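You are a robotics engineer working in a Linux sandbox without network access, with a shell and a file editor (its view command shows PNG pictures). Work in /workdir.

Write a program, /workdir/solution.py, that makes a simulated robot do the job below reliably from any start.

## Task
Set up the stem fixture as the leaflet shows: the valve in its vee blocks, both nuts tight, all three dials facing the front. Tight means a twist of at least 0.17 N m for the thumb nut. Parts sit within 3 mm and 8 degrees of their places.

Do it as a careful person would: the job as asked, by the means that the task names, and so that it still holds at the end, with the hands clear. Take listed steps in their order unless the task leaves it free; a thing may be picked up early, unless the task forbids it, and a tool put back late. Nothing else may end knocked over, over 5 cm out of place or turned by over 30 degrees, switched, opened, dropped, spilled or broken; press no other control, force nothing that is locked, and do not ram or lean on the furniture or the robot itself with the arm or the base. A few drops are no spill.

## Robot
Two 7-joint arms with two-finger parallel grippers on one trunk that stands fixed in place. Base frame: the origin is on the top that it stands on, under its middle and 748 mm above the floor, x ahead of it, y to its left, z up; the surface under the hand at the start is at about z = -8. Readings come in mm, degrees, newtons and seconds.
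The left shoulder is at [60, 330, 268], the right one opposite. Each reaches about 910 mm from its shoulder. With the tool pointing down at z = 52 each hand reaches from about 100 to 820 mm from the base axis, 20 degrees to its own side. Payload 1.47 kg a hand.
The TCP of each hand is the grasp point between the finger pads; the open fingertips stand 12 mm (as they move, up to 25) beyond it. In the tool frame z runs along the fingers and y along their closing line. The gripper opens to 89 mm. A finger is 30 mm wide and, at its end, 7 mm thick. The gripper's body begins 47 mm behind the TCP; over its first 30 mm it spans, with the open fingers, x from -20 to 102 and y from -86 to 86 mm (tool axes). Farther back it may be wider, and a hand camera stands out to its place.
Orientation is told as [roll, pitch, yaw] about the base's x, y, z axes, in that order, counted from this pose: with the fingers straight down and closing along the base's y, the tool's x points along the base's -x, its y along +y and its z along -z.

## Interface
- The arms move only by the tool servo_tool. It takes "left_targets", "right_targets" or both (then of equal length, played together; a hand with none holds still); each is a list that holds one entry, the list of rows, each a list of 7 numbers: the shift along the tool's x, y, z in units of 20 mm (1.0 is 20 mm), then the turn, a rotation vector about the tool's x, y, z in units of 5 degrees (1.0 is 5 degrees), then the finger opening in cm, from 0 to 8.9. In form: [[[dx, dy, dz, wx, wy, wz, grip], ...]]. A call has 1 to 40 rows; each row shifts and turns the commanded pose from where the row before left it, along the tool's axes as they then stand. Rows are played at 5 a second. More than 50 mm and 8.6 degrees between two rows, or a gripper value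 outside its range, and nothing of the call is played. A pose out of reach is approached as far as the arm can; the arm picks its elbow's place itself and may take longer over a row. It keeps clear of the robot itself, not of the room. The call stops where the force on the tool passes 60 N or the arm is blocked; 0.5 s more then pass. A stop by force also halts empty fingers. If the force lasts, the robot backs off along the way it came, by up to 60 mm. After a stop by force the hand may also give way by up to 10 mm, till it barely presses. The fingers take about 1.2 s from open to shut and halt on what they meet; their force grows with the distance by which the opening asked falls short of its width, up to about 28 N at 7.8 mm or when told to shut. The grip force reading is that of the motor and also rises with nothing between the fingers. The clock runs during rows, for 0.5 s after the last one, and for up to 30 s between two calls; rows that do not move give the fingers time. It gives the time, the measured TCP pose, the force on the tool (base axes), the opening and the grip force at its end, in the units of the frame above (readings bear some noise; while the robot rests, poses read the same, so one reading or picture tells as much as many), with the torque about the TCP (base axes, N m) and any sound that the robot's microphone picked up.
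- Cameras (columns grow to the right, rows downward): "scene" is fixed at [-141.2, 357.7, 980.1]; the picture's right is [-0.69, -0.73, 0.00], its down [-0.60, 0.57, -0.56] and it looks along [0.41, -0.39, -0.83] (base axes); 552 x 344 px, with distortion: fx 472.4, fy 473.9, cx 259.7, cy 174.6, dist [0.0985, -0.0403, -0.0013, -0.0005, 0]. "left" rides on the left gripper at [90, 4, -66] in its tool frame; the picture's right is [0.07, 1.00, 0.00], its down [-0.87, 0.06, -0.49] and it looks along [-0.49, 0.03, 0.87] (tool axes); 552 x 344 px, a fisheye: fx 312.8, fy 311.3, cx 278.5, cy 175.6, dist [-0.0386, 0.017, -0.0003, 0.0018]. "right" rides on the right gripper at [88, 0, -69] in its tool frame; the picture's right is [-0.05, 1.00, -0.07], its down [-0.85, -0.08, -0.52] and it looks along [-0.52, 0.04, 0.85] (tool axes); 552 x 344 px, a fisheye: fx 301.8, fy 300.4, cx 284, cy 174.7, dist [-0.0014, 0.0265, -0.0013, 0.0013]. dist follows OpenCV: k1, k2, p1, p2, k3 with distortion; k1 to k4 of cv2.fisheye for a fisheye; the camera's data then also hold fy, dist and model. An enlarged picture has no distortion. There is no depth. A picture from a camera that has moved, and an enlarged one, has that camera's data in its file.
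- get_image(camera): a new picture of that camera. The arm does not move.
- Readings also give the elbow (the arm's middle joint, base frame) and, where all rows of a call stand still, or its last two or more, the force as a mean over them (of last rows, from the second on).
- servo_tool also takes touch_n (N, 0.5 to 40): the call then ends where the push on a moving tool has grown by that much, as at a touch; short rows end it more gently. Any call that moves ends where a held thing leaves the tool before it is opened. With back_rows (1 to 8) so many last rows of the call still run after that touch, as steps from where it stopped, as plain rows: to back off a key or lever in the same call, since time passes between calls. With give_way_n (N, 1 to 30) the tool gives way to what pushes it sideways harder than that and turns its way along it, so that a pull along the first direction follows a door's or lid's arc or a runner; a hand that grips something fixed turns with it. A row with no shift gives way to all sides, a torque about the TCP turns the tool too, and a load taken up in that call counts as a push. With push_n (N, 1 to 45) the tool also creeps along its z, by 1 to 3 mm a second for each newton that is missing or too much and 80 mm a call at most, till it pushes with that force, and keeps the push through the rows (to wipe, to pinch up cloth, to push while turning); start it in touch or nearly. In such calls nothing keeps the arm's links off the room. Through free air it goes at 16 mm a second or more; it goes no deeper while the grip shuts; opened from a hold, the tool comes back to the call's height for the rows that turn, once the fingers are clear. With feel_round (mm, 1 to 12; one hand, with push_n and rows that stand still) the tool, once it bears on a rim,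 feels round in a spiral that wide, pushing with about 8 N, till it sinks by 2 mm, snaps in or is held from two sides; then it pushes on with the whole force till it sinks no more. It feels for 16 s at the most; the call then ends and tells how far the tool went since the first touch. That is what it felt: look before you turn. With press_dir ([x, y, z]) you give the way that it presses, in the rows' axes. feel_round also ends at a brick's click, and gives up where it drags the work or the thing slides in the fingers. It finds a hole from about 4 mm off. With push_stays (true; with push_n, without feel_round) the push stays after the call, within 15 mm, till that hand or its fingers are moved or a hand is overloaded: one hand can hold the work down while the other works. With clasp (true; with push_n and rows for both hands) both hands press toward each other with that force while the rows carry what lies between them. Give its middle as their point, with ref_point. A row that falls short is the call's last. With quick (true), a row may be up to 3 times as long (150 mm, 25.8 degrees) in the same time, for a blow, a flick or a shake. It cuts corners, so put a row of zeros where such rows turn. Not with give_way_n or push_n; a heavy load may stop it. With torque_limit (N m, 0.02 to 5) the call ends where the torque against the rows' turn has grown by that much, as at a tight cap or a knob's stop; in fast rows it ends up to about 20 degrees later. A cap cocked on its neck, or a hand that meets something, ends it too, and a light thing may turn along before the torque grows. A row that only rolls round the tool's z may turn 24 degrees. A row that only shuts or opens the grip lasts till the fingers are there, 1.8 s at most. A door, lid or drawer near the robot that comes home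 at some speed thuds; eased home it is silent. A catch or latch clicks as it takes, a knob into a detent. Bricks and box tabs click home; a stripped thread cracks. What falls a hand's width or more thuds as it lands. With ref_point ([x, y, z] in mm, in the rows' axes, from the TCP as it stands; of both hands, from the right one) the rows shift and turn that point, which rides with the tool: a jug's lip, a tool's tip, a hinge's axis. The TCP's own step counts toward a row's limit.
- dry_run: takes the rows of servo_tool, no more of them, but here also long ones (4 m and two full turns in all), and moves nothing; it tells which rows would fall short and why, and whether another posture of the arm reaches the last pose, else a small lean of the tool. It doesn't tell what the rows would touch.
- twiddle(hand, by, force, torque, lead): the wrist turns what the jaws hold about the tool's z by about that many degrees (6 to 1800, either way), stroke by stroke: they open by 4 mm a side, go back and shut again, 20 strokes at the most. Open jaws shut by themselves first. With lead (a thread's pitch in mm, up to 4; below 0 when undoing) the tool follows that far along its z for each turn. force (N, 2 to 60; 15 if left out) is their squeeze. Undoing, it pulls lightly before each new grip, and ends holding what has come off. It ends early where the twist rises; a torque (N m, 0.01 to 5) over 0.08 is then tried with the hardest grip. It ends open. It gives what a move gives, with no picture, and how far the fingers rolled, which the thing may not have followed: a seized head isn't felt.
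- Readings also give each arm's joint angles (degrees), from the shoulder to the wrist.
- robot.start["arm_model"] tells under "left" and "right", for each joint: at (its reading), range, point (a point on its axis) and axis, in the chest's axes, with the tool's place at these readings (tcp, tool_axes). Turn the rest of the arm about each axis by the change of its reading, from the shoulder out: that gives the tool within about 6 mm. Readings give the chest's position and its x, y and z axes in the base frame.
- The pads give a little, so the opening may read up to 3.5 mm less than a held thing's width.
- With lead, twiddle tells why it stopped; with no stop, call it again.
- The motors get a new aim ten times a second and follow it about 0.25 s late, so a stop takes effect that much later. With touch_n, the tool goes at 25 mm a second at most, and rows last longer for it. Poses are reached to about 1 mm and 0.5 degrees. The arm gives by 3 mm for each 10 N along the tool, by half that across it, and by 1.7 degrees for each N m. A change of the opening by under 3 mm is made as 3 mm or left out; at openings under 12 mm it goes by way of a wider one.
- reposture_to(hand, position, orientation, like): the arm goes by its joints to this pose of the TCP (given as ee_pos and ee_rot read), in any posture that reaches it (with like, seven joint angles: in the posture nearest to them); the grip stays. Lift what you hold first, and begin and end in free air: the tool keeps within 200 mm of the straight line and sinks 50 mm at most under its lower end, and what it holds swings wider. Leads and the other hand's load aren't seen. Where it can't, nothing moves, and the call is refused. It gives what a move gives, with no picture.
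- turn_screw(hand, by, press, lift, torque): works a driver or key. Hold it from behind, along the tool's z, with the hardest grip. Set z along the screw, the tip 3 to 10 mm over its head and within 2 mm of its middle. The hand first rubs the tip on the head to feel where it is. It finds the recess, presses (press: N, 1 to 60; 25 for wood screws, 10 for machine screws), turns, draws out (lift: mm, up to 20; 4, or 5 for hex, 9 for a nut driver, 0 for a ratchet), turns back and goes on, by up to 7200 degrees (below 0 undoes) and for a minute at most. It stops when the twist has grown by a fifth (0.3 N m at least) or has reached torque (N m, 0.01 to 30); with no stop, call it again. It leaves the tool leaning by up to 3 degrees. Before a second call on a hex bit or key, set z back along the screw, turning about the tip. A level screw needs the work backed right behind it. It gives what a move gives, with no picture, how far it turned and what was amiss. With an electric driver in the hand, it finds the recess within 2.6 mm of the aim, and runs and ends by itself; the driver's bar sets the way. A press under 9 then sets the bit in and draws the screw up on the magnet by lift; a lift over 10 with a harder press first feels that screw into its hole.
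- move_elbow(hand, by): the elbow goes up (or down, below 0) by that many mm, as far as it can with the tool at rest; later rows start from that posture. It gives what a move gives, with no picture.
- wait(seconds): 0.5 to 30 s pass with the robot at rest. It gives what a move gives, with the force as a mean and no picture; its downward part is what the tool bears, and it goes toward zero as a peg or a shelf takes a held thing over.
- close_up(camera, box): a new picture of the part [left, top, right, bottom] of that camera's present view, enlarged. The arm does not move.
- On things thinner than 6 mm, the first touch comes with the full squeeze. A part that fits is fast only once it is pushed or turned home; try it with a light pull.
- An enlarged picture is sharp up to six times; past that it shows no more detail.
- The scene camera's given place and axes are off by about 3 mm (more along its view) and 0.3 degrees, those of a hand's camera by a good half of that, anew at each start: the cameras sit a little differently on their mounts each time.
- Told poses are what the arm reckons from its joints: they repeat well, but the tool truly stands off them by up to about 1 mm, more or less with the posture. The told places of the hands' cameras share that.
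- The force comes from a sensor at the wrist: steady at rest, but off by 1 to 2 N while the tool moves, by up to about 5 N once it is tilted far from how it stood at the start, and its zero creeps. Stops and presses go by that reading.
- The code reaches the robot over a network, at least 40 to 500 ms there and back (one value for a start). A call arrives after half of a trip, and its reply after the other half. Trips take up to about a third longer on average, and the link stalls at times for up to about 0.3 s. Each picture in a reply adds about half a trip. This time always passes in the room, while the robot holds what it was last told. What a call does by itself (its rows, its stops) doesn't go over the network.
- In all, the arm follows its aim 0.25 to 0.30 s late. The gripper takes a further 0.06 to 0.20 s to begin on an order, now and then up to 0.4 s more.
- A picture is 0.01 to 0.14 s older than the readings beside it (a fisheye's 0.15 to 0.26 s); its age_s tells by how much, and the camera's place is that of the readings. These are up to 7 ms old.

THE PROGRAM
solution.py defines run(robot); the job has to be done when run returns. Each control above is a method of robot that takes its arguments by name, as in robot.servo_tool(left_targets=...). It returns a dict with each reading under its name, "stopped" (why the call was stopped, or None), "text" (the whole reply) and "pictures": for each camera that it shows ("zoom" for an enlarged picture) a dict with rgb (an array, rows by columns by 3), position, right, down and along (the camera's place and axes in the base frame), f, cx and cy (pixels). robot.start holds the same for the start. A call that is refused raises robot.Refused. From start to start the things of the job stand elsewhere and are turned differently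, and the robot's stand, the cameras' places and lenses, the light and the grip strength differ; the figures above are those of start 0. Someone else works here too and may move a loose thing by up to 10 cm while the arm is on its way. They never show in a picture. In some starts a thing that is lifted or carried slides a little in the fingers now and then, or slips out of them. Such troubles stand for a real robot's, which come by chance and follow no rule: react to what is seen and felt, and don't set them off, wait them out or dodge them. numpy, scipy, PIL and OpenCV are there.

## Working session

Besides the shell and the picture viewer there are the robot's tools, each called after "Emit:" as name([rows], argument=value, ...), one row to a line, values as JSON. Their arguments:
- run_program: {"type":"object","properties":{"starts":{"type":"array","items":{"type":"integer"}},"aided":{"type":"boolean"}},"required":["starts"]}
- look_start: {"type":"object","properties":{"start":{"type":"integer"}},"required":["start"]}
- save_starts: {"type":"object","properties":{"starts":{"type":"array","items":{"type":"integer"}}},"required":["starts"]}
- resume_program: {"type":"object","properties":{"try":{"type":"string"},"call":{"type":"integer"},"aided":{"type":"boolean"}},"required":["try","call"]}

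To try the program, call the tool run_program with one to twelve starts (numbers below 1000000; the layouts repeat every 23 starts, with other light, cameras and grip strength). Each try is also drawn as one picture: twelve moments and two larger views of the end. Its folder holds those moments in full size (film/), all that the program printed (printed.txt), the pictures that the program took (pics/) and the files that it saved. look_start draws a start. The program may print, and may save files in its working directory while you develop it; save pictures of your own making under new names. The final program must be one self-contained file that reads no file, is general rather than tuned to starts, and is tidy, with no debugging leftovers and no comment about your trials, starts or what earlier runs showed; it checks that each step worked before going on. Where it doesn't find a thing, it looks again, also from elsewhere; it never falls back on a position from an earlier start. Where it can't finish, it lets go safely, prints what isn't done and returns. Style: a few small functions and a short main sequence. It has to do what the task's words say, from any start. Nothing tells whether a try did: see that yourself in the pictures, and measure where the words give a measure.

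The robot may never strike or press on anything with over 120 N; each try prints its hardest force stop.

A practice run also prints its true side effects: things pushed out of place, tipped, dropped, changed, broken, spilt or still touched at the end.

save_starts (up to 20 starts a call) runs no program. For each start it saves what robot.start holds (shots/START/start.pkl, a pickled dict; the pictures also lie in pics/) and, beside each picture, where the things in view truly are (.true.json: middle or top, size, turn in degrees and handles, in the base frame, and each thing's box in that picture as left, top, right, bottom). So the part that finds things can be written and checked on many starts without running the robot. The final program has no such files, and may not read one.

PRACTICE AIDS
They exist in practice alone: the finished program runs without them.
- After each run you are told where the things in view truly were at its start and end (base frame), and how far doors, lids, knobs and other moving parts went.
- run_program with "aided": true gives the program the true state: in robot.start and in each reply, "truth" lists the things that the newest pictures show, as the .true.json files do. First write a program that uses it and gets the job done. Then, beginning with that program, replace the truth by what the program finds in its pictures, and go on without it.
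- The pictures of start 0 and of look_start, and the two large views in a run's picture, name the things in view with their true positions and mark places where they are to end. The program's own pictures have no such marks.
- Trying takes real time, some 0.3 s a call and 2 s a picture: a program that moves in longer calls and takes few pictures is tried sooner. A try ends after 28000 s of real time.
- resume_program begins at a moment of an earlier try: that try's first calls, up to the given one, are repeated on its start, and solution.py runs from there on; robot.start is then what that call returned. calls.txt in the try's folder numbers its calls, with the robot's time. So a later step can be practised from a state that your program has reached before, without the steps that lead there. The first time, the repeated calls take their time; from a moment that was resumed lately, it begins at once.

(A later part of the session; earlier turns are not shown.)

```bash
cd /workdir && cat src/c_vision.py src/d_find.py
```

```text
# ---------------------------------------------------------------- pictures

FAINT_EDGE = .02


class View:
    """A picture without distortion, its camera's pose, and the things that may hide others in it.

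    The picture's fourth channel is 0 where nothing can be seen, 2 where all is accounted for, and else 1.
    """

    def __init__(self, image, pose, focal, centre, screens=(), side=None):
        self.image, self.pose, self.focal, self.centre = image, pose, focal, np.array(centre)
        self.screens, self.side = list(screens), side
        self.eye = pose[:3, 3]

    def project(self, points):
        local = (points - self.eye) @ self.pose[:3, :3]
        return self.centre + self.focal * local[..., :2] / np.maximum(local[..., 2:], 1)

    def ray(self, pixel):
        return unit(self.pose[:3, :3] @ np.r_[(pixel - self.centre) / self.focal, 1])

    def at_height(self, pixel, height):
        ray = self.ray(pixel)
        return self.eye + ray * (height - self.eye[2]) / min(ray[2], -.05)

    def shows(self, points, border=3):
        pixels = self.project(points)
        shown = ((pixels > border) & (pixels < np.array(self.image.shape[1::-1]) - 1 - border)).all(1)
        shown &= sample(self.image, pixels)[:, 3] > .99
        for screen in self.screens:
            shown &= ~hidden(screen, points, self.eye)
        return shown

    def crop(self, point, radius, size, level=False):
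        """The picture of a ball, size pixels across, if the camera were aimed at it or (level) straight down."""
        pose = moved_to(swing(self.pose[:3, 2], -Z if level else point - self.eye) @ self.pose, self.eye)
        local = apply(inv(pose), point)
        focal, centre = size / 2 * local[2] / radius, (size - 1) / 2 - size / 2 * local[:2] / radius
        old, new = (np.array([[f, 0, c[0]], [0, f, c[1]], [0, 0, 1]])
                    for f, c in ((self.focal, self.centre), (focal, centre)))
        warp = new @ pose[:3, :3].T @ self.pose[:3, :3] @ inv(old)
        smooth = cv2.GaussianBlur(self.image, (0, 0), max(.3, .45 * self.focal / focal))
        return View(cv2.warpPerspective(smooth, warp, (size, size)), pose, focal, centre, self.screens, self.side)

    def without(self, things, margin):
        """This view with the things, or just the edges of those that others can lie on, marked as accounted for."""
        solids = [apply(t.pose, solid) for t in things if t.name not in (*SUPPORTS, 'wall') for solid in t.shape.solids]
        known, image = covered(self, solids, self.image.shape[:2], margin), self.image.copy()
        for thing in [t for t in things if t.name in SUPPORTS]:
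            _, pixels, normals, lengths = drawing(thing.shape, thing.pose, self)
            along, per_mm = normals[:, ::-1] * [.5, -.5] * lengths[:, None], self.focal / norm(thing.middle - self.eye)
            strokes = list(np.int32(np.stack([pixels - along, pixels + along], 1)))
            cv2.polylines(known, strokes, False, 1, int(2 * margin * per_mm) + 1)
        image[..., 3] *= 1 + known
        return View(image, self.pose, self.focal, self.centre, self.screens, self.side)

    def halved(self):
        return View(cv2.pyrDown(self.image), self.pose, self.focal / 2, self.centre / 2, self.screens, self.side)

    @cached_property
    def slopes(self):
        """Edge strength as a vector at twice the angle of the edge's normal."""
        logs = cv2.GaussianBlur(np.log(self.image[..., :3] + .15), (0, 0), .6)
        dx, dy = (cv2.Scharr(logs, -1, *d) / 32 for d in ((1, 0), (0, 1)))
        field = np.dstack([(dx * dx - dy * dy).mean(2), 2 * (dx * dy).mean(2)])
        field *= cv2.dilate(abs(self.image[..., 3] - 1), np.ones((5, 5)))[..., None] < .02
        return field / np.sqrt(norm(field, axis=2, keepdims=True) + 1e-12)


def sample(image, pixels):
    flat = np.float32(pixels).reshape(len(pixels), -1, 2) if len(pixels) else np.zeros((1, 1, 2), np.float32)
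    values = cv2.remap(image, flat, None, cv2.INTER_LINEAR)
    return values[:len(pixels)].reshape(pixels.shape[:-1] + image.shape[2:])


def covered(view, solids, size, margin):
    """The pixels that convex solids cover, widened by a margin in mm."""
    mask = np.zeros(size, np.uint8)
    for corners in solids:
        outline = cv2.convexHull(np.clip(view.project(corners), -3e4, 3e4).astype(np.int32))
        cv2.fillConvexPoly(mask, outline, 1)
        cv2.polylines(mask, [outline], True, 1, int(2 * margin * view.focal / norm(corners.mean(0) - view.eye)) + 1)
    return mask


def drawing(shape, pose, view):
    """Where a shape's edges fall in a view: (own points, pixels, unit normals, lengths in pixels)."""
    points, tangents = shape.outline(apply(inv(pose), view.eye))
    shown = view.shows(apply(pose, points))
    points, tangents = points[shown], tangents[shown]
    pixels = view.project(apply(pose, points))
    along = view.project(apply(pose, points + tangents)) - pixels
    return points, pixels, unit(along)[:, ::-1] * [1, -1], norm(along, axis=1)


def doubled(normals):
    return np.c_[normals[:, 0] ** 2 - normals[:, 1] ** 2, 2 * normals.prod(1)]


def nearest_edges(view, pixels, normals, reach):
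    """For each drawn point: the offset along its normal to a like edge in the picture, and its clearness."""
    steps = np.arange(-reach - 1, reach + 2.)
    slopes = sample(view.slopes, pixels[:, None] + steps[:, None] * normals[:, None])
    strength = np.maximum(np.einsum('nkd,nd->nk', slopes, doubled(normals)), 0)
    before, here, after = strength[:, :-2], strength[:, 1:-1], strength[:, 2:]
    clear = here ** 2 / (here ** 2 + FAINT_EDGE ** 2) * (here / (norm(slopes[:, 1:-1], axis=2) + 1e-9)) ** 3
    clear *= (here >= before) & (here >= after)
    offsets = steps[1:-1] + np.clip((after - before) / (4 * here - 2 * before - 2 * after + 1e-9), -.5, .5)
    best = np.arange(len(pixels)), (clear * here ** .25 * np.exp(-(offsets / reach) ** 2)).argmax(1)
    return offsets[best], clear[best]


def adjust(shape, pose_in, spreads, views, reaches):
    """Finds the numbers x (about 0, with these spreads) that lay the edges of pose_in(x, view) on the views."""
    x, spreads = np.zeros(len(spreads)), np.array(spreads, float)
    for reach in reaches:
        rows, gaps, weights = [], [], []
        for view in views:
            points, pixels, normals, lengths = drawing(shape, pose_in(x * spreads, view), view)
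            offsets, clear = nearest_edges(view, pixels, normals, reach)
            varied = [view.project(apply(pose_in((x + d) * spreads, view), points)) for d in .01 * np.eye(len(x))]
            rows.append(((varied - pixels) * normals).sum(2).T / .01)
            gaps.append(offsets)
            weights.append(clear * np.minimum(lengths, 4) / (2 * reach ** 2))
        rows, gaps, weights, step = np.vstack(rows), np.hstack(gaps), np.hstack(weights), 0 * x
        for softness in (1, .5, .3, .3):
            weighted = rows.T * weights / (1 + ((gaps - rows @ step) / (softness * reach)) ** 2) ** 2
            step = np.linalg.solve(weighted @ rows + np.eye(len(x)), weighted @ gaps - x)
        x = x + step
    return x * spreads


# ---------------------------------------------------------------- finding things in a picture

# Each tone: the least and the most by which it is redder, bluer and lighter than the table (as logarithms),
# and the change of hue over which the likeness fades.
TONES = {
    'table': ((-.04, -.04, -1), (.04, .04, .3), .08), 'paper': ((.1, .04, -.2), (.35, .25, .9), .08),
    'iron': ((.07, .08, -1.1), (.3, .3, -.1), .1), 'steel': ((.06, .04, -.9), (.35, .28, 1.2), .18),
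    'dark': ((-.08, -.08, -3), (.3, .28, -.7), .2), 'blue': ((-1.2, .38, -1.6), (-.08, 1.1, .6), .2),
    'red': ((.85, -.4, -1.4), (2.2, .7, .4), .25), 'green': ((-1.5, -.9, -1), (-.3, 0, .5), .2),
    'brass': ((.12, -1.8, -1.4), (.7, -.42, .7), .25), 'wood': ((.3, -.45, -.8), (.85, -.12, .4), .13),
}
ON_LEVEL, LYING, FREE = (8, 8, .3, .01, .01, 8), (8, 8, 4, .01, .01, 8), (8, 8, 8, 10, 10, 10)


def ramp(value, zero, one):
    return np.clip((value - zero) / (one - zero), 0, 1)


def tone_likeness(colours, tones=TONES):
    """How well colours, given as multiples of the table's colour, suit each of the tones."""
    traits = np.log(colours[..., :3] + .04) @ np.float32([[1, 0, 1 / 3], [-1, -1, 1 / 3], [0, 1, 1 / 3]])
    gaps = [norm((traits - np.clip(traits, low, high)) / [fade, fade, .4], axis=-1)
            for low, high, fade in map(TONES.get, tones)]
    return np.float32(1 - np.stack(gaps, -1).clip(0, 1)) * colours[..., 3:].clip(0, 1)


def surface_tones(shape, pose, view):
    """Pixels on the surface that a view sees of a shape, their tones' numbers and their weights.

    Bright metal that mirrors the table counts for little.
    """
    eye = apply(inv(pose), view.eye)
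    points, normals, solids = np.split(shape.patches, [3, 6], 1)
    solids, sight = solids[:, 0].astype(int), unit(eye - points)
    facing = (sight * normals).sum(1)
    mirrors_table = (2 * facing[:, None] * normals - sight) @ pose[2, :3] < 0
    weights = facing * np.where(mirrors_table & np.isin(shape.tones, ('steel', 'brass'))[solids], .15, 1)
    seen = np.flatnonzero(facing > .2)
    seen = seen[~shape.hides(points[seen], eye) & view.shows(apply(pose, points[seen]))]
    tones = np.array([list(TONES).index(tone) for tone in shape.tones])[solids[seen]]
    return view.project(apply(pose, points[seen])), tones, weights[seen] / (weights[seen].sum() + 1)


def match(shape, pose, views):
    """From 0 to 1: how well the edges and colours in the views agree with a shape at this pose."""
    agreeing, expected, shown = 0, 15, max(view.shows(apply(pose, shape.patches[::3, :3])).mean() for view in views)
    for view in views:
        spots, tones, weights = surface_tones(shape, pose, view)
        likeness = tone_likeness(sample(view.image, spots))[np.arange(len(tones)), tones] @ weights
        _, pixels, normals, lengths = drawing(shape, pose, view)
        offsets, clear = nearest_edges(view, pixels, normals, 2)
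        agreeing += (clear * np.exp(-(offsets / 1.5) ** 2)) @ lengths * min(1, .15 + 1.2 * likeness)
        expected += lengths.sum()
    return agreeing / expected * ramp(shown, .1, .55)


def framed(views, shape, pose, size=180):
    """The views cut down to a shape, no finer than they are sharp."""
    middle, radius = apply(pose, shape.middle), 1.2 * shape.radius + 4
    return [v.crop(middle, radius, int(min(size, 2.6 * radius * v.focal / norm(middle - v.eye)))) for v in views]


def slide(shape, poses, view, slack):
    """Slides each pose across a view by up to slack; gives (score, pose) at its best place, the best first."""
    cell = max(.7, shape.radius / 30)
    steps = int(slack / cell) + 1
    size = 2 * (int(1.5 * shape.radius / cell) + steps + 3)
    view = view.crop(apply(poses[0], shape.middle), size * cell / 2, size, level=True)
    view.screens = []
    strength = norm(view.slopes, axis=2, keepdims=True)
    directions = np.exp(2j * np.pi * np.arange(12) / 12)
    alike = np.maximum(unit(view.slopes) @ np.float32([directions.real, directions.imag]), 0)
    edges = cv2.dilate(alike ** 2 * strength ** 2 / (strength ** 2 + 4 * FAINT_EDGE ** 2), np.ones((3, 3)))
    maps = np.ascontiguousarray(np.dstack([cv2.blur(edges, (3, 3)), tone_likeness(view.image)]).transpose(2, 1, 0))
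    windows = sliding_window_view(maps, (2 * steps + 1,) * 2, axis=(1, 2))
    found = []
    for pose in poses:
        _, pixels, normals, lengths = drawing(shape, pose, view)
        spots, tones, weights = surface_tones(shape, pose, view)
        layers = np.r_[np.round(bearing(normals) / 15).astype(int) % 12, tones + 12]
        u, v = np.clip(np.round(np.vstack([pixels, spots])).astype(int) - steps, 0, windows.shape[1] - 1).T
        scores = np.tensordot(np.float32(np.r_[lengths / (lengths.sum() + 20), .6 * weights]), windows[layers, u, v], 1)
        middle = apply(pose, shape.middle)
        pixel = view.project(middle) + np.unravel_index(scores.argmax(), scores.shape) - steps
        found.append((scores.max() / 1.6, shift(*(view.at_height(pixel, middle[2]) - middle)) @ pose))
    return sorted(found, key=lambda pair: -pair[0])


def refine(shape, pose, views, spreads, axes=SAME):
    """Fits a pose to the views, within spreads along and about the given axes; gives (match, pose)."""
    for size, reaches in ((90, (4, 3, 2)), (200 if shape.radius < 40 else 330, (4, 3, 2, 2))):
        pivot, cuts = moved_to(axes, apply(pose, shape.middle)), framed(views, shape, pose, size)
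        local = inv(pivot) @ pose
        pose = pivot @ nudge(adjust(shape, lambda x, _: pivot @ nudge(x) @ local, spreads, cuts, reaches)) @ local
    return match(shape, pose, cuts), pose


def track(shape, pose, views, spreads, slack):
    """Finds a thing again that may be off its pose by about slack; gives (match, pose)."""
    starts = pose, slide(shape, [pose], views[-1], slack)[0][1]
    return best_of(refine(shape, start, views, spreads) for start in starts)


def laid(shape, orientation, point):
    """The pose of a shape that has this orientation and rests on a level face at a point."""
    corners, middle = apply(orientation, shape.corners), apply(orientation, shape.middle)
    return shift(*(point - [middle[0], middle[1], corners[:, 2].min()])) @ orientation


def peaks(image, spacing, least):
    """Pixels of an image's local maxima, the highest first."""
    v, u = np.nonzero((image >= cv2.dilate(image, np.ones((spacing, spacing)))) & (image > least))
    return np.c_[u, v][np.argsort(-image[v, u])].astype(float)


def tone_spots(shape, view, floor):
    """The spots of the table over which the tone of a shape's first solid gathers."""
    spread = np.sqrt(shape.hulls[0].area) / 8 * view.focal / (view.eye[2] - floor)
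    near, far = (cv2.GaussianBlur(tone_likeness(view.image, shape.tones[:1]), (0, 0), k * spread) for k in (1, 3))
    return [view.at_height(pixel, floor + 10) - 10 * Z for pixel in peaks(near - far, int(5 * spread) + 3, .17)[:4]]


def busy_spots(view, floor):
    """The points, well inside a view, about which edges that no shadow explains run in many directions."""
    per_mm, image = view.focal / (view.eye[2] - floor), view.image.copy()
    image[..., :3] = cv2.GaussianBlur(image[..., :3], (0, 0), 1)
    slopes = View(image, view.pose, view.focal, view.centre).slopes
    foreign = cv2.dilate(1 - tone_likeness(image, ['table', 'wood', 'iron']).max(2), np.ones((5, 5)))
    weight = (ramp(norm(slopes, axis=2), .012, .04) * ramp(foreign, .1, .5))[..., None]
    field = cv2.GaussianBlur(np.dstack([unit(slopes) * weight, weight]), (0, 0), 6 * per_mm)
    pixels = peaks(field[..., 2] - norm(field[..., :2], axis=2), int(20 * per_mm), .05)
    points = [view.at_height(pixel, floor + 18) for pixel in pixels]
    return [point for point in points if view.shows(point + ring(12, 0)).mean() > .7 and in_open(view, [point])[0]]


def in_open(view, points):
    """Whether points lie well away from a view's border and from the fingers."""
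    seen = np.pad(np.uint8(view.image[1:-1, 1:-1, 3] > 0), 1)
    room = sample(cv2.distanceTransform(seen, cv2.DIST_L2, 3), view.project(np.array(points)))
    return room * norm(points - view.eye, axis=1) / view.focal > 35


def find_large(shape, points, views, turns=spins(60), slack=70, spreads=LYING):
    """The best (match, pose) of a large thing that lies near one of the points."""
    found = []
    for point, view in product(points, views):
        if view.shows(np.array([point]))[0]:
            found += slide(shape, [laid(shape, orientation, point) for orientation in turns], view, slack)[:3]
    found.sort(key=lambda pair: -pair[0])
    return best_of(refine(shape, pose, views, spreads) for _, pose in found[:6])


def find_small(name, shape, point, view, handy):
    """The best (match, pose) of a small part that lies near a point."""
    near = view.crop(point + 10 * Z, 28, 40).image
    if name != 'dial' and tone_likeness(near, shape.tones[:1]).mean() < .025:
        return 0, None
    poses = [laid(shape, orientation, point) for orientation in resting_turns(name, handy)]
    found = slide(shape, [moved_to(pose, np.r_[point[:2], pose[2, 3]]) for pose in poses], view,
                  max(22, .9 * shape.radius))
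    return best_of(refine(shape, pose, [view], freedom(name, pose)) for score, pose in found[:4] if score > .25)


def freedom(name, pose):
    """How far a part's pose may be from a guess: a part that stands on a face can only shift and spin."""
    return ON_LEVEL if abs(pose[2, 2]) > .9999 and name != 'dial' else FREE


def leaflet_ends(pose, views):
    """Where the paper ends to the left and to the right along a leaflet's lower edge."""
    xs = np.arange(-290., 291, 2)
    points = apply(pose @ LEANING, box(xs, [6, 12, 18], [0]))
    votes = sum(view.shows(points) * (tone_likeness(sample(view.image, view.project(points)), ['paper'])[:, 0] - .3)
                for view in views)
    total = np.cumsum(votes.reshape(-1, 3).mean(1) + .02)
    return xs[total[:80].argmin()], xs[-80:][total[-80:].argmax()]


def best_of(found):
    return max(found, key=lambda entry: entry[0], default=(0, None))
```

```bash
cd /workdir && cat src/e_arm.py src/f_bench.py src/g_survey.py
```

```text
# ---------------------------------------------------------------- obstacles

class Relief:
    """The height of the highest thing over each spot, also with everything widened by each of the MARGINS."""
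    CELL, CORNER, SIZE, MARGINS = 1.5, np.array([-300, -1000]), np.array([960, 1340]), (1, 3, 8)

    def __init__(self, things, floor):
        self.floor, heights = floor, np.full(self.SIZE, floor, np.float32)
        for thing in things:
            for corners, planes in zip(thing.shape.solids, thing.shape.planes):
                self.raise_to(heights, apply(thing.pose, corners), planes @ inv(thing.pose))
        self.maps = [cv2.dilate(heights, cv2.getStructuringElement(cv2.MORPH_ELLIPSE, (2 * m + 1,) * 2))
                     for m in self.MARGINS]

    def raise_to(self, heights, corners, planes):
        cells = np.round((corners[:, :2] - self.CORNER) / self.CELL).astype(np.int32)
        low, high = np.clip([cells.min(0), cells.max(0)], 0, self.SIZE - 1)
        shadow = np.zeros(high - low + 1, np.uint8)
        cv2.fillConvexPoly(shadow, cv2.convexHull(np.int32(cells - low)[:, ::-1].copy()), 1)
        cells, roof = np.argwhere(shadow) + low, planes[planes[:, 2] > .05]
        top = (-((cells * self.CELL + self.CORNER) @ roof[:, :2].T + roof[:, 3]) / roof[:, 2]).min(1)
        heights[tuple(cells.T)] = np.maximum(heights[tuple(cells.T)], top)

    def headroom(self, poses, points):
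        """For each margin and pose: how far the points, carried by that pose, stay above everything."""
        room, points = np.zeros((3, len(poses))), np.float32(np.c_[points, np.ones(len(points))].T)
        for first in range(0, len(poses), 100):
            placed = np.float32(poses[first:first + 100, :3]) @ points
            i, j = (np.int32(placed[:, k] / self.CELL + float(.5 - self.CORNER[k] / self.CELL)).clip(0, self.SIZE[k] - 1)
                    for k in (0, 1))
            cells = i * self.SIZE[1] + j
            room[:, first:first + 100] = [(placed[:, 2] - heights.take(cells)).min(1) for heights in self.maps]
        return room

    def crowding(self, poses, points):
        """A cost for each pose that grows as the points come near things, and is infinite if they touch."""
        tight, near, wide = self.headroom(poses, points)
        return np.where(tight < 1.2, np.inf, 1.5 * (near < 1.2) + .3 * (wide < 1.2) + .6 * ramp(near, 4, 1.2))


def robot_body(shoulders):
    """The feet of the arms and the mast between them."""
    solids = [lathe([(56, -10), (50, 60)]), box([-90, 80], [-28, 28], [60, 102]),
              np.vstack([ring(20, 100), ring(20, 700, shift(-220, 0, 0))])]
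    for x, y, _ in shoulders:
        solids += [box([x - 88, x + 84], [y - 70, y + 70], [-10, 1]), lathe([(64, 0), (64, 14)], shift(x, y, 0)),
                   lathe([(50, 0), (52, 330)], shift(x, y, 0))]
    return Thing('robot', Shape([('dark', solid) for solid in solids]), SAME, True)


# ---------------------------------------------------------------- the hands

DOWN, WIDE_OPEN = UPSIDE_DOWN, 88.


class Mishap(Exception):
    """A step did not go as planned."""


def fingertip(opening):
    """How far the fingertips stand beyond the TCP."""
    return np.sqrt(55 ** 2 - (opening / 2 - 9) ** 2) - 30


@lru_cache(64)
def fingers(narrow, wide):
    """The room that the fingers take up between two openings."""
    inner, outer, tip = narrow / 2, wide / 2, max(fingertip(narrow), fingertip(wide))
    knuckle = (inner + 3, tip - 42), (outer + 18, tip - 41), (min(outer + 62, 86), tip - 68), (86, -77), (12, -77)
    solids = [box([-15.5, 15.5], [inner, outer + 7], [tip - 44, tip]),
              box([-8, 8], [inner + 7, outer + 13], [tip - 44, tip - 8]),
              np.array([(x, y, z) for x in (-15, 15) for y, z in knuckle])]
    return Shape([('dark', solid * [1, side, 1]) for solid in solids for side in (-1, 1)])


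def between(a, b, step, degrees=7.8):
    """Poses on the straight way from a to b, without a."""
    rotation = rotation_vector(inv(a) @ b)
    count = int(max(distance(a, b) / step, norm(rotation) / degrees)) + 1
    return [moved_to(a @ turn(rotation * t), a[:3, 3] * (1 - t) + b[:3, 3] * t) for t in np.arange(1, count + 1) / count]


class Hand:
    def __init__(self, robot, side):
        self.robot, self.side, self.outward = robot, side, 1 if side == 'left' else -1
        self.read(robot.start)
        self.opening, self.lens = self.width, robot.start['pictures'][side]
        self.mount = inv(self.pose) @ camera_pose(self.lens)
        self.mount_error, self.table_colour, self.parked, self.snags = SAME, None, False, []
        self.shoulder = np.add(robot.start['chest position'], robot.start['arm_model'][side]['point'][0])
        camera = box([-18, 22], [-22, 22], [-36, 17]) + self.mount[:3, 3]
        self.body = Shape([('dark', np.vstack([box([-22, 22], [-60, 60], [-47]), box([-40, 40], [-62, 62], [-95, -150])])),
                           ('dark', camera), ('dark', np.vstack([camera[::2], box([35], [-12, 12], [-110, -150])])),
                           ('dark', lathe([(48, -150), (52, -290)], sides=12))])

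    def read(self, reply, aim=None):
        """Takes in a reply's readings; aim is the pose that the arm was told to end in, if that is known."""
        self.reply, self.width, self.still = reply, reply[f'{self.side}_grip_width'], False
        tilt = Rotation.from_euler('xyz', reply[f'{self.side}_ee_rot'], degrees=True).as_rotvec(degrees=True)
        self.aim = self.pose = shift(*reply[f'{self.side}_ee_pos']) @ turn(tilt) @ DOWN
        self.roll = reply[f'{self.side}_joint angles'][6] * self.outward
        if aim is not None and not reply['stopped'] and distance(aim, self.pose) < 2:
            error = inv(aim) @ self.pose
            self.aim = aim @ nudge(.3 * np.r_[error[:3, 3], rotation_vector(error)])

    def rows(self, poses):
        steps = inv([self.aim, *poses[:-1]]) @ poses
        return np.c_[steps[:, :3, 3] / 20, rotation_vector(steps) / 5, np.full(len(steps), self.opening / 10)].tolist()

    def play(self, poses, **options):
        """Moves through the poses; tells whether it got through without a stop."""
        for stage in np.array_split(poses, (len(poses) + 39) // 40):
            self.read(self.robot.servo_tool(**{f'{self.side}_targets': [self.rows(stage)]}, **options), stage[-1])
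            if self.reply['stopped']:
                return False
        return True

    def move(self, pose, step=40., **options):
        return self.play(between(self.aim, pose, step), **options)

    def rise(self, height, step=25., **options):
        return self.move(shift(0, 0, height) @ self.aim, step, **options)

    def settle(self):
        if not self.still:
            self.read(self.robot.wait(seconds=.5), self.aim)
            self.still = True

    def grip(self, opening):
        self.opening = opening
        self.play([self.aim])

    def reaches(self, poses):
        """Asks the robot whether the arm can follow these poses from where it is."""
        chosen = np.unique(np.linspace(0, len(poses) - 1, 40).round().astype(int))
        try:
            reply = self.robot.dry_run(**{f'{self.side}_targets': [self.rows(np.array(poses)[chosen])]})
        except self.robot.Refused:
            return False
        return 'every row is in reach' in reply['text']

    def skin(self, narrow, wide):
        return np.vstack([fingers(round(narrow), round(wide)).skin, self.body.skin])

    def posture(self, poses):
        """Bearing from the shoulder, lean from straight down and wrist roll (0: camera outward) of tool poses."""
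        heading = bearing(poses[:, :3, 3] - 200 * poses[:, :3, 2] - self.shoulder)
        local = Rotation.from_euler('z', -heading, degrees=True).as_matrix() @ poses[:, :3, :3]
        lean = unit(np.cross(-Z, local[:, :, 2])) * angle(-Z, local[:, :, 2])[:, None]
        return heading, lean, bearing(Rotation.from_rotvec(-lean, degrees=True).apply(local[:, :, 0].copy()))

    def strain(self, poses):
        """A cost for each tool pose that grows toward the arm's limits and near poses that gave trouble."""
        _, lean, roll = self.posture(poses)
        wrist = apply_each(poses, -247 * Z)
        stretch, out = norm(wrist - self.shoulder, axis=1), norm((wrist - self.shoulder)[:, :2], axis=1)
        to_other = norm(([wrist, poses[:, :3, 3]] - self.shoulder * [1, -1, 1])[..., :2], axis=2).min(0)
        tilt = norm(lean, axis=1)
        cost = (stretch / 1500 + 3 * ramp(stretch, 640, 730) + 3 * ramp(out, 260, 130) + 3 * ramp(to_other, 280, 170)
                + (tilt / 50) ** 2 + .3 * (tilt > 3) + (roll / 200) ** 2 + 2 * ramp(abs(roll) + abs(lean[:, 0]), 140, 200))
        for snag in self.snags:
            cost += 2 * np.exp(-(((poses - snag) / [.7, .7, .35, 70]) ** 2).sum((1, 2)))
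        return np.where((stretch > 730) | (out < 120) | (tilt > 68), np.inf, cost)

    def route(self, start, roll, goal, relief, skin):
        """Poses that lead from above start to above goal over everything, or None."""
        ends = np.array([start, goal])
        headings, leans, rolls = self.posture(ends)
        rolls[0] += 360 * round((roll - rolls[0]) / 360)
        offsets = ends[:, :3, 3] - self.shoulder
        ends = np.c_[headings, leans, rolls, bearing(offsets), norm(offsets[:, :2], axis=1), offsets[:, 2]]
        count = int(max(distance(start, goal) / 30, norm(np.diff(leans, axis=0)) / 5, np.ptp(headings + rolls) / 6.5)) + 1
        poses = np.array([shift(*self.shoulder + apply(turn(v[5] * Z), [v[6], 0, v[7]]))
                          @ turn(v[0] * Z) @ turn(v[1:4]) @ turn((v[4] + 180) * Z) @ DOWN
                          for v in np.linspace(*ends, 3 * count + 1)])
        tight, _, wide = relief.headroom(poses, skin)
        over_floor = (poses[:, 2, :3] @ skin.T).min(1) + poses[:, 2, 3] - relief.floor
        needed = poses[:, 2, 3] + np.maximum(22 - np.maximum(wide, tight - 90), 68 - over_floor).clip(0)
        needed = sliding_window_view(np.pad(needed, 3, 'edge'), 7).max(1)
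        poses[:, 2, 3] = np.minimum(np.maximum.accumulate(needed), np.maximum.accumulate(needed[::-1])[::-1])
        return list(poses[::3]) if needed.max() < 560 else None

    def follow(self, poses):
        steps = [pose for a, b in zip([self.aim] + poses, poses) for pose in between(a, b, 46)]
        if not self.play(steps):
            raise Mishap(self.reply['stopped'])

    def picture(self, point, radius):
        """An enlarged picture of the ball about a point, in multiples of the table's colour, without the fingers."""
        local = apply(inv(self.pose @ self.mount), point)
        middle = [self.lens['cx'], self.lens['cy']] + unit(local[:2]) * np.radians(angle(local, Z)) * self.lens['f']
        half, size = max(22, self.lens['f'] * np.arctan(radius / norm(local))), np.array(self.lens['rgb'].shape[1::-1])
        window = np.r_[np.clip(middle - half, 0, size - 40), np.clip(middle + half, 40, size)]
        shot = self.robot.close_up(camera=self.side, box=window.astype(int).tolist())['pictures']['zoom']
        view = View(None, camera_pose(shot) @ self.mount_error, shot['f'], (shot['cx'], shot['cy']), side=self.side)
        tool = camera_pose(shot) @ inv(self.mount)
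        apart = round(self.width) + 9 * (self.opening == 0)
        own = fingers(apart, apart).solids + self.body.solids[:1]
        free = covered(view, [apply(tool, solid) for solid in own], shot['rgb'].shape[:2], 3) == 0
        if self.table_colour is None:
            self.table_colour = commonest_colour(shot['rgb'][free])
        view.image = np.dstack([shot['rgb'] / self.table_colour, free]).astype(np.float32)
        return view


def camera_pose(shot):
    axes = Rotation.from_matrix(np.c_[shot['right'], shot['down'], shot['along']])
    return shift(*shot['position']) @ turn(axes.as_rotvec(degrees=True))


def commonest_colour(colours):
    logs = np.log(colours[colours.min(1) > 30][::47] + 1.)
    hues = logs[:, [0, 2]] - logs[:, [1]]
    alike = norm(hues - hues[::60, None], axis=2) < .06
    return np.exp(np.median(logs[alike[alike.sum(1).argmax()]], 0))


# ---------------------------------------------------------------- the bench: what is known of it, and getting about

SIGHT_LINES = np.array([Z] + [apply(spin @ turn(lean * Y), Z) for lean in (16, 32, 48) for spin in spins(10)])


class Bench:
    def __init__(self, robot):
        self.hands = [Hand(robot, side) for side in ('left', 'right')]
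        self.things = [robot_body([hand.shoulder for hand in self.hands])]
        self.floor, self.scale, self.last_loss = -8., 1., np.zeros(3)

    def named(self, *names):
        return [thing for thing in self.things if thing.name in names]

    def loose(self, *names):
        return [thing for thing in self.named(*names or COUNTS) if not thing.fixed]

    @property
    def plate(self):
        return self.named('plate')[0]

    def forget(self, part):
        self.things.remove(part)
        self.last_loss = np.r_[part.middle[:2], self.floor]

    def relief(self, *without):
        return Relief([thing for thing in self.things if thing not in without], self.floor)

    def travel(self, hand, goal, relief, load=()):
        """Takes a hand over everything to a pose; tells whether the arm could."""
        hand.opening = 0 if load else WIDE_OPEN
        skin = np.vstack([hand.skin(hand.width, max(hand.width, hand.opening)), *load])
        way = hand.route(hand.pose, hand.roll, goal, relief, skin)
        if not way or not hand.reaches(way + [goal]):
            hand.snags.append(goal)
            return False
        hand.parked = False
        hand.follow(way + [goal])
        return True

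    def park(self, hand):
        """Swings an arm out to its side, as far as there is room."""
        relief, swings = self.relief(), np.array([70, 55, 40, 20, 0, -15])
        poses = np.array([shift(*hand.shoulder) @ turn(a * hand.outward * Z) @ shift(290, 0, 60)
                          @ turn(100 * hand.outward * Z) @ DOWN for a in swings])
        for pose in poses[relief.headroom(poses, lathe([(190, 0)]))[0] > 0]:
            hand.parked = hand.parked or self.travel(hand, pose, relief)

    def make_room(self, hand):
        for other in self.hands:
            if other is not hand and not other.parked:
                self.park(other)

    def picture(self, hand, point, radius):
        hand.settle()
        view = hand.picture(point, radius)
        view.screens = self.named('robot', 'leaflet')
        return view

    def aim(self, point, away, direction=Z, hands=None):
        """Brings a camera to look at a point from about that direction; gives the hand that carries it."""
        lines = apply(swing(Z, direction), SIGHT_LINES)
        lines = [line for line in lines if not any(hidden(thing, [point], point + away * line)[0]
                                                   for thing in self.named('robot', 'leaflet'))]
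        relief, options = self.relief(), {}
        for hand in hands or self.hands:
            held = spins(18) @ DOWN @ turn(20 * Y) @ shift(*-hand.mount[:3, 3])
            poses = np.vstack([shift(*point + away * line) @ swing(Z, line) @ held for line in lines or [Z]])
            costs = ((angle(apply_each(poses, hand.mount[:3, 3]) - point, direction) / 28) ** 2 + .5 * hand.parked
                     + abs(hand.posture(poses)[2] - hand.roll) / 300)
            clear = relief.headroom(poses, 1.25 * hand.skin(88, 88)[::3])[2] > 25
            options[hand] = poses, np.where(clear, costs, np.inf)
        for _ in range(8):
            totals = {hand: costs + hand.strain(poses) for hand, (poses, costs) in options.items()}
            hand = min(totals, key=lambda h: totals[h].min())
            if np.isfinite(totals[hand].min()):
                self.make_room(hand)
                if self.travel(hand, options[hand][0][totals[hand].argmin()], relief):
                    return hand
        raise Mishap('no camera can be brought to look there')

    def look(self, point, radius, away, direction=Z, hands=None):
        return self.picture(self.aim(point, away, direction, hands), point, radius)


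# ---------------------------------------------------------------- getting to know the bench

SURE, GOOD, LIKELY, DOUBTFUL = .62, .5, .42, .3


def find_plate(bench):
    """Looks down with both hands, from farther forward if need be; gives the pictures that show the plate."""
    shape, relief = shape_of('plate', 1.02), Relief(bench.things, 200)
    for ahead, lean in ((340, 28), (440, 34), (280, 12)):
        views = []
        for hand in sorted(bench.hands, key=lambda h: h.outward * h.pose[1, 3]):
            lookout = shift(ahead, 270 * hand.outward, 420) @ turn(90 * hand.outward * Z) @ DOWN @ turn(lean * Y)
            bench.travel(hand, lookout, relief)
        for hand in bench.hands:
            views.append(bench.picture(hand, apply(hand.pose, [-60, 0, 400]), 400))
        score, pose = find_large(shape, [p for view in views for p in tone_spots(shape, view, bench.floor)], views)
        if score > .3:
            bench.things.append(Thing('plate', shape, pose, True))
            return views
    raise Mishap('the plate is not to be seen')


def find_leaflet(bench, views):
    """Notes the leaflet beside the plate, and the wall behind it, as things to keep clear of."""
    sides = bench.plate.pose @ spins(2)
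    score, pose = best_of(find_large(shape_of('leaflet edge', 1.), apply(side, box([-80, 80], [220], [0])), views,
                                     side @ turn(-24 * Z) @ spins(25, 50), 110) for side in sides)
    if score < .12:
        raise Mishap('the leaflet is not to be seen')
    leaflet = Thing('large leaflet', shape_of('leaflet', 1.3), pose, True)
    bench.things += [leaflet, Thing('wall', shape_of('wall', 1.), pose, True)]
    for x in (-200, 200):
        with suppress(Mishap):
            views = views + [bench.look(apply(pose, [x, 0, 0]), 240, 480, unit(Z - .4 * pose[:3, 1]))]
    left, right = leaflet_ends(pose, views)
    leaflet.name, leaflet.shape = 'leaflet', shape_of('leaflet', (right - left) / 400)
    leaflet.pose = pose @ shift((left + right) / 2, 0, 0)


def pictures_round_plate(bench, hand):
    """Pictures from low over the plate, with the hand turned another way for each."""
    bench.make_room(hand)
    relief, views = bench.relief(), []
    for x, roll in ((-80, 90), (80, 90), (0, 0), (0, -90)):
        spot = apply(bench.plate.pose, [x, 0, PLATE_TOP])
        heading = bearing(spot - hand.shoulder) - roll * hand.outward + 180
        if bench.travel(hand, shift(*spot + 115 * Z) @ turn(heading * Z) @ DOWN, relief):
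            views.append(bench.picture(hand, spot + 25 * hand.pose[:3, 0], 115))
    return views


def fit_plate(pose, scale, views, hands, reaches):
    """Fits the plate's pose and size and each camera's error together; gives (match, pose, scale, errors)."""
    shape, sides = shape_of('plate', scale), [hand.side for hand in hands]

    def pose_in(x, view):
        error, offset = np.split(x[5:].reshape(2, 9)[sides.index(view.side)], [6])
        placed = shift(*offset) @ pose @ nudge([*x[:3], 0, 0, x[3]]) @ np.diag([1 + x[4]] * 3 + [1])
        return view.pose @ inv(nudge(error)) @ inv(view.pose) @ placed

    x = adjust(shape, pose_in, [6, 6, 6, 2, .03] + 2 * [1.5, 1.5, 2, .15, .15, .15, .7, .7, .01], views, reaches)
    score = np.mean([match(shape, pose_in(x, view), [view]) for view in views])
    return score, pose @ nudge([*x[:3], 0, 0, x[3]]), round(scale * (1 + x[4]), 3), x[5:].reshape(2, 9)


def measure_plate(bench):
    """Settles which side is the plate's front, the size of the kit, the table's height and the cameras' errors."""
    views = [view for hand in bench.hands for view in pictures_round_plate(bench, hand)]
    if not views:
        raise Mishap('the plate is out of reach')
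    coarse = [view.halved() for view in views]
    _, pose, scale, _ = best_of(fit_plate(bench.plate.pose, scale, coarse, bench.hands, (8, 6, 4, 3, 2, 2))
                                for scale in (.98, 1.02, 1.06))
    _, pose, bench.scale, errors = best_of(fit_plate(pose @ spin, scale, views, bench.hands, (8, 6, 4, 3, 2, 2))
                                           for spin in spins(2))
    bench.plate.pose, bench.plate.shape, bench.floor = pose, shape_of('plate', bench.scale), pose[2, 3]
    for hand, error in zip(bench.hands, errors):
        hand.mount_error = nudge(error)


def touch_plate(bench):
    """Feels the plate's height with each hand, and shifts the camera's place to agree with it."""
    spots = bench.plate.pose @ np.array([shift(x, y, PLATE_TOP * bench.scale) for x, y, _ in
                                         box([0, -20, 20, -60, 60, -90, 90], [0, -32, 32], [0])])
    poses, gaps = np.vstack([spot @ spins(4) @ DOWN @ shift(0, 0, -fingertip(0)) for spot in spots]), []
    for hand in sorted(bench.hands, key=lambda h: h.parked):
        relief = bench.relief()
        pose = poses[(relief.crowding(shift(0, 0, 5) @ poses, hand.skin(0, 0)) + hand.strain(poses)).argmin()]
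        bench.make_room(hand)
        if bench.travel(hand, shift(0, 0, 100) @ pose, relief):
            hand.grip(0)
            if hand.move(shift(0, 0, 7) @ pose, touch_n=6) and not hand.rise(-14, 1, touch_n=3):
                hand.settle()
                gaps.append(hand.pose[2, 3] - pose[2, 3])
                hand.mount_error = inv(hand.mount) @ shift(0, 0, -gaps[-1]) @ hand.mount @ hand.mount_error
            hand.rise(100)
    lift = np.mean(gaps or [0])
    bench.floor += lift
    for thing in bench.things[1:]:
        thing.pose = shift(0, 0, lift) @ thing.pose


def level_at(bench, point):
    """The spot on the table, tray or plate that lies under a point."""
    tops = [apply(thing.pose, thing.shape.solids[0])[:, 2].max() for thing in bench.named(*SUPPORTS)
            if (abs(apply(inv(thing.pose), point)[:2]) < thing.shape.solids[0].max(0)[:2]).all()]
    return np.r_[point[:2], max(tops, default=bench.floor)]


def find_tray(bench, views):
    shape = shape_of('tray', bench.scale)
    points = [point for view in views for point in tone_spots(shape, view, bench.floor)]
    for point in points + list(apply(bench.plate.pose, box([320, -320], [20], [0]))):
        with suppress(Mishap):
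            view = bench.look(point, 240, 450)
            score, pose = find_large(shape, tone_spots(shape, view, bench.floor), [view], spreads=ON_LEVEL)
            if score > .35:
                bench.things.append(Thing('tray', shape, pose, True))
                return


def note_long(bench, hand, view):
    """Adds the bridge and the valve to the known things, if they are new and the view shows them."""
    for name, turns, slack in (('bridge', spins(45, 180), 105), ('valve', spins(60) @ ON_SIDE, 20)):
        shape = shape_of(name, bench.scale)
        for point in tone_spots(shape, view, bench.floor):
            if not bench.named(name) and in_open(view, [point])[0] and view.shows(np.array([point]))[0]:
                score, pose = find_large(shape, [level_at(bench, point)], [view], turns, slack, freedom(name, turns[0]))
                if score > .25:
                    close = bench.picture(hand, pose[:3, 3], shape.radius + 30)
                    score, pose = track(shape, pose, [close], freedom(name, pose), 25)
                if score > LIKELY:
                    bench.things.append(Thing(name, shape, pose))


def note_small(bench, view, point, least):
    """Adds the small part that a view shows at a point, if it matches well enough; gives the match."""
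    found, view = [], view.without(bench.things, 1)
    for handy, name in product((True, False), ('vee block', 'bush', 'nut', 'end stop', 'pillar', 'dial')):
        if best_of(found)[0] < SURE or (handy and name != 'dial'):
            found.append((*find_small(name, shape_of(name, bench.scale), level_at(bench, point), view, handy), name))
    score, pose, name = best_of(found)
    if score > least:
        shape, sight = shape_of(name, bench.scale), pose[:3, 3] - view.eye
        gap = apply(pose, shape.corners)[:, 2].min() - level_at(bench, pose[:3, 3])[2]
        bench.things.append(Thing(name, shape, shift(*-gap * sight / sight[2]) @ pose))
    return score


def inspect(bench, point, tried):
    """Looks at the bench about a point, enlarges all that is not known, and goes up to what stays doubtful."""
    hand = bench.aim(point, 430)
    view, doubtful = bench.picture(hand, point, 240), []
    note_long(bench, hand, view)
    for _ in range(16):
        spots = [spot for spot in busy_spots(view.without(bench.things, 3), bench.floor)
                 if in_work_area(bench, spot, 100) and all(norm(spot - old) > 14 for old in tried)]
        if not spots:
            break
        tried.append(spots[0])
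        if DOUBTFUL < note_small(bench, bench.picture(hand, spots[0], 72), spots[0], GOOD) <= GOOD:
            doubtful.append(spots[0])
    for spot in doubtful:
        with suppress(Mishap):
            note_small(bench, bench.look(spot, 72, 250), spot, LIKELY)
    return view


def in_work_area(bench, points, margin):
    return (abs(apply(inv(bench.plate.pose), points)[..., :2]) < [520 + margin, 260 + margin]).all(-1) & (points[..., 0] > 0)


def search(bench, names, near):
    """Looks over the bench, beginning near a point, till all things of these names are known."""
    for margin in (0, 100):
        spots = box(range(20, 1000, 40), range(-900, 901, 40), [bench.floor])
        spots = spots[in_work_area(bench, spots, margin)]
        for thing in bench.named('robot', 'leaflet', 'wall'):
            spots = spots[thing.shape.outside(apply(inv(thing.pose), spots + 20 * Z)) > 0]
        point, tried = near, []
        while len(spots) and any(len(bench.named(name)) < COUNTS[name] for name in names):
            with suppress(Mishap):
                view = inspect(bench, point, tried)
                spots = spots[~(view.shows(spots) & in_open(view, spots))]
            spots = spots[norm(spots - point, axis=1) > 70]
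            if len(spots):
                worth = (norm(spots - spots[:, None], axis=2) < 190) @ np.exp(-norm(spots - point, axis=1) / 500)
                point = spots[worth.argmax()]
```

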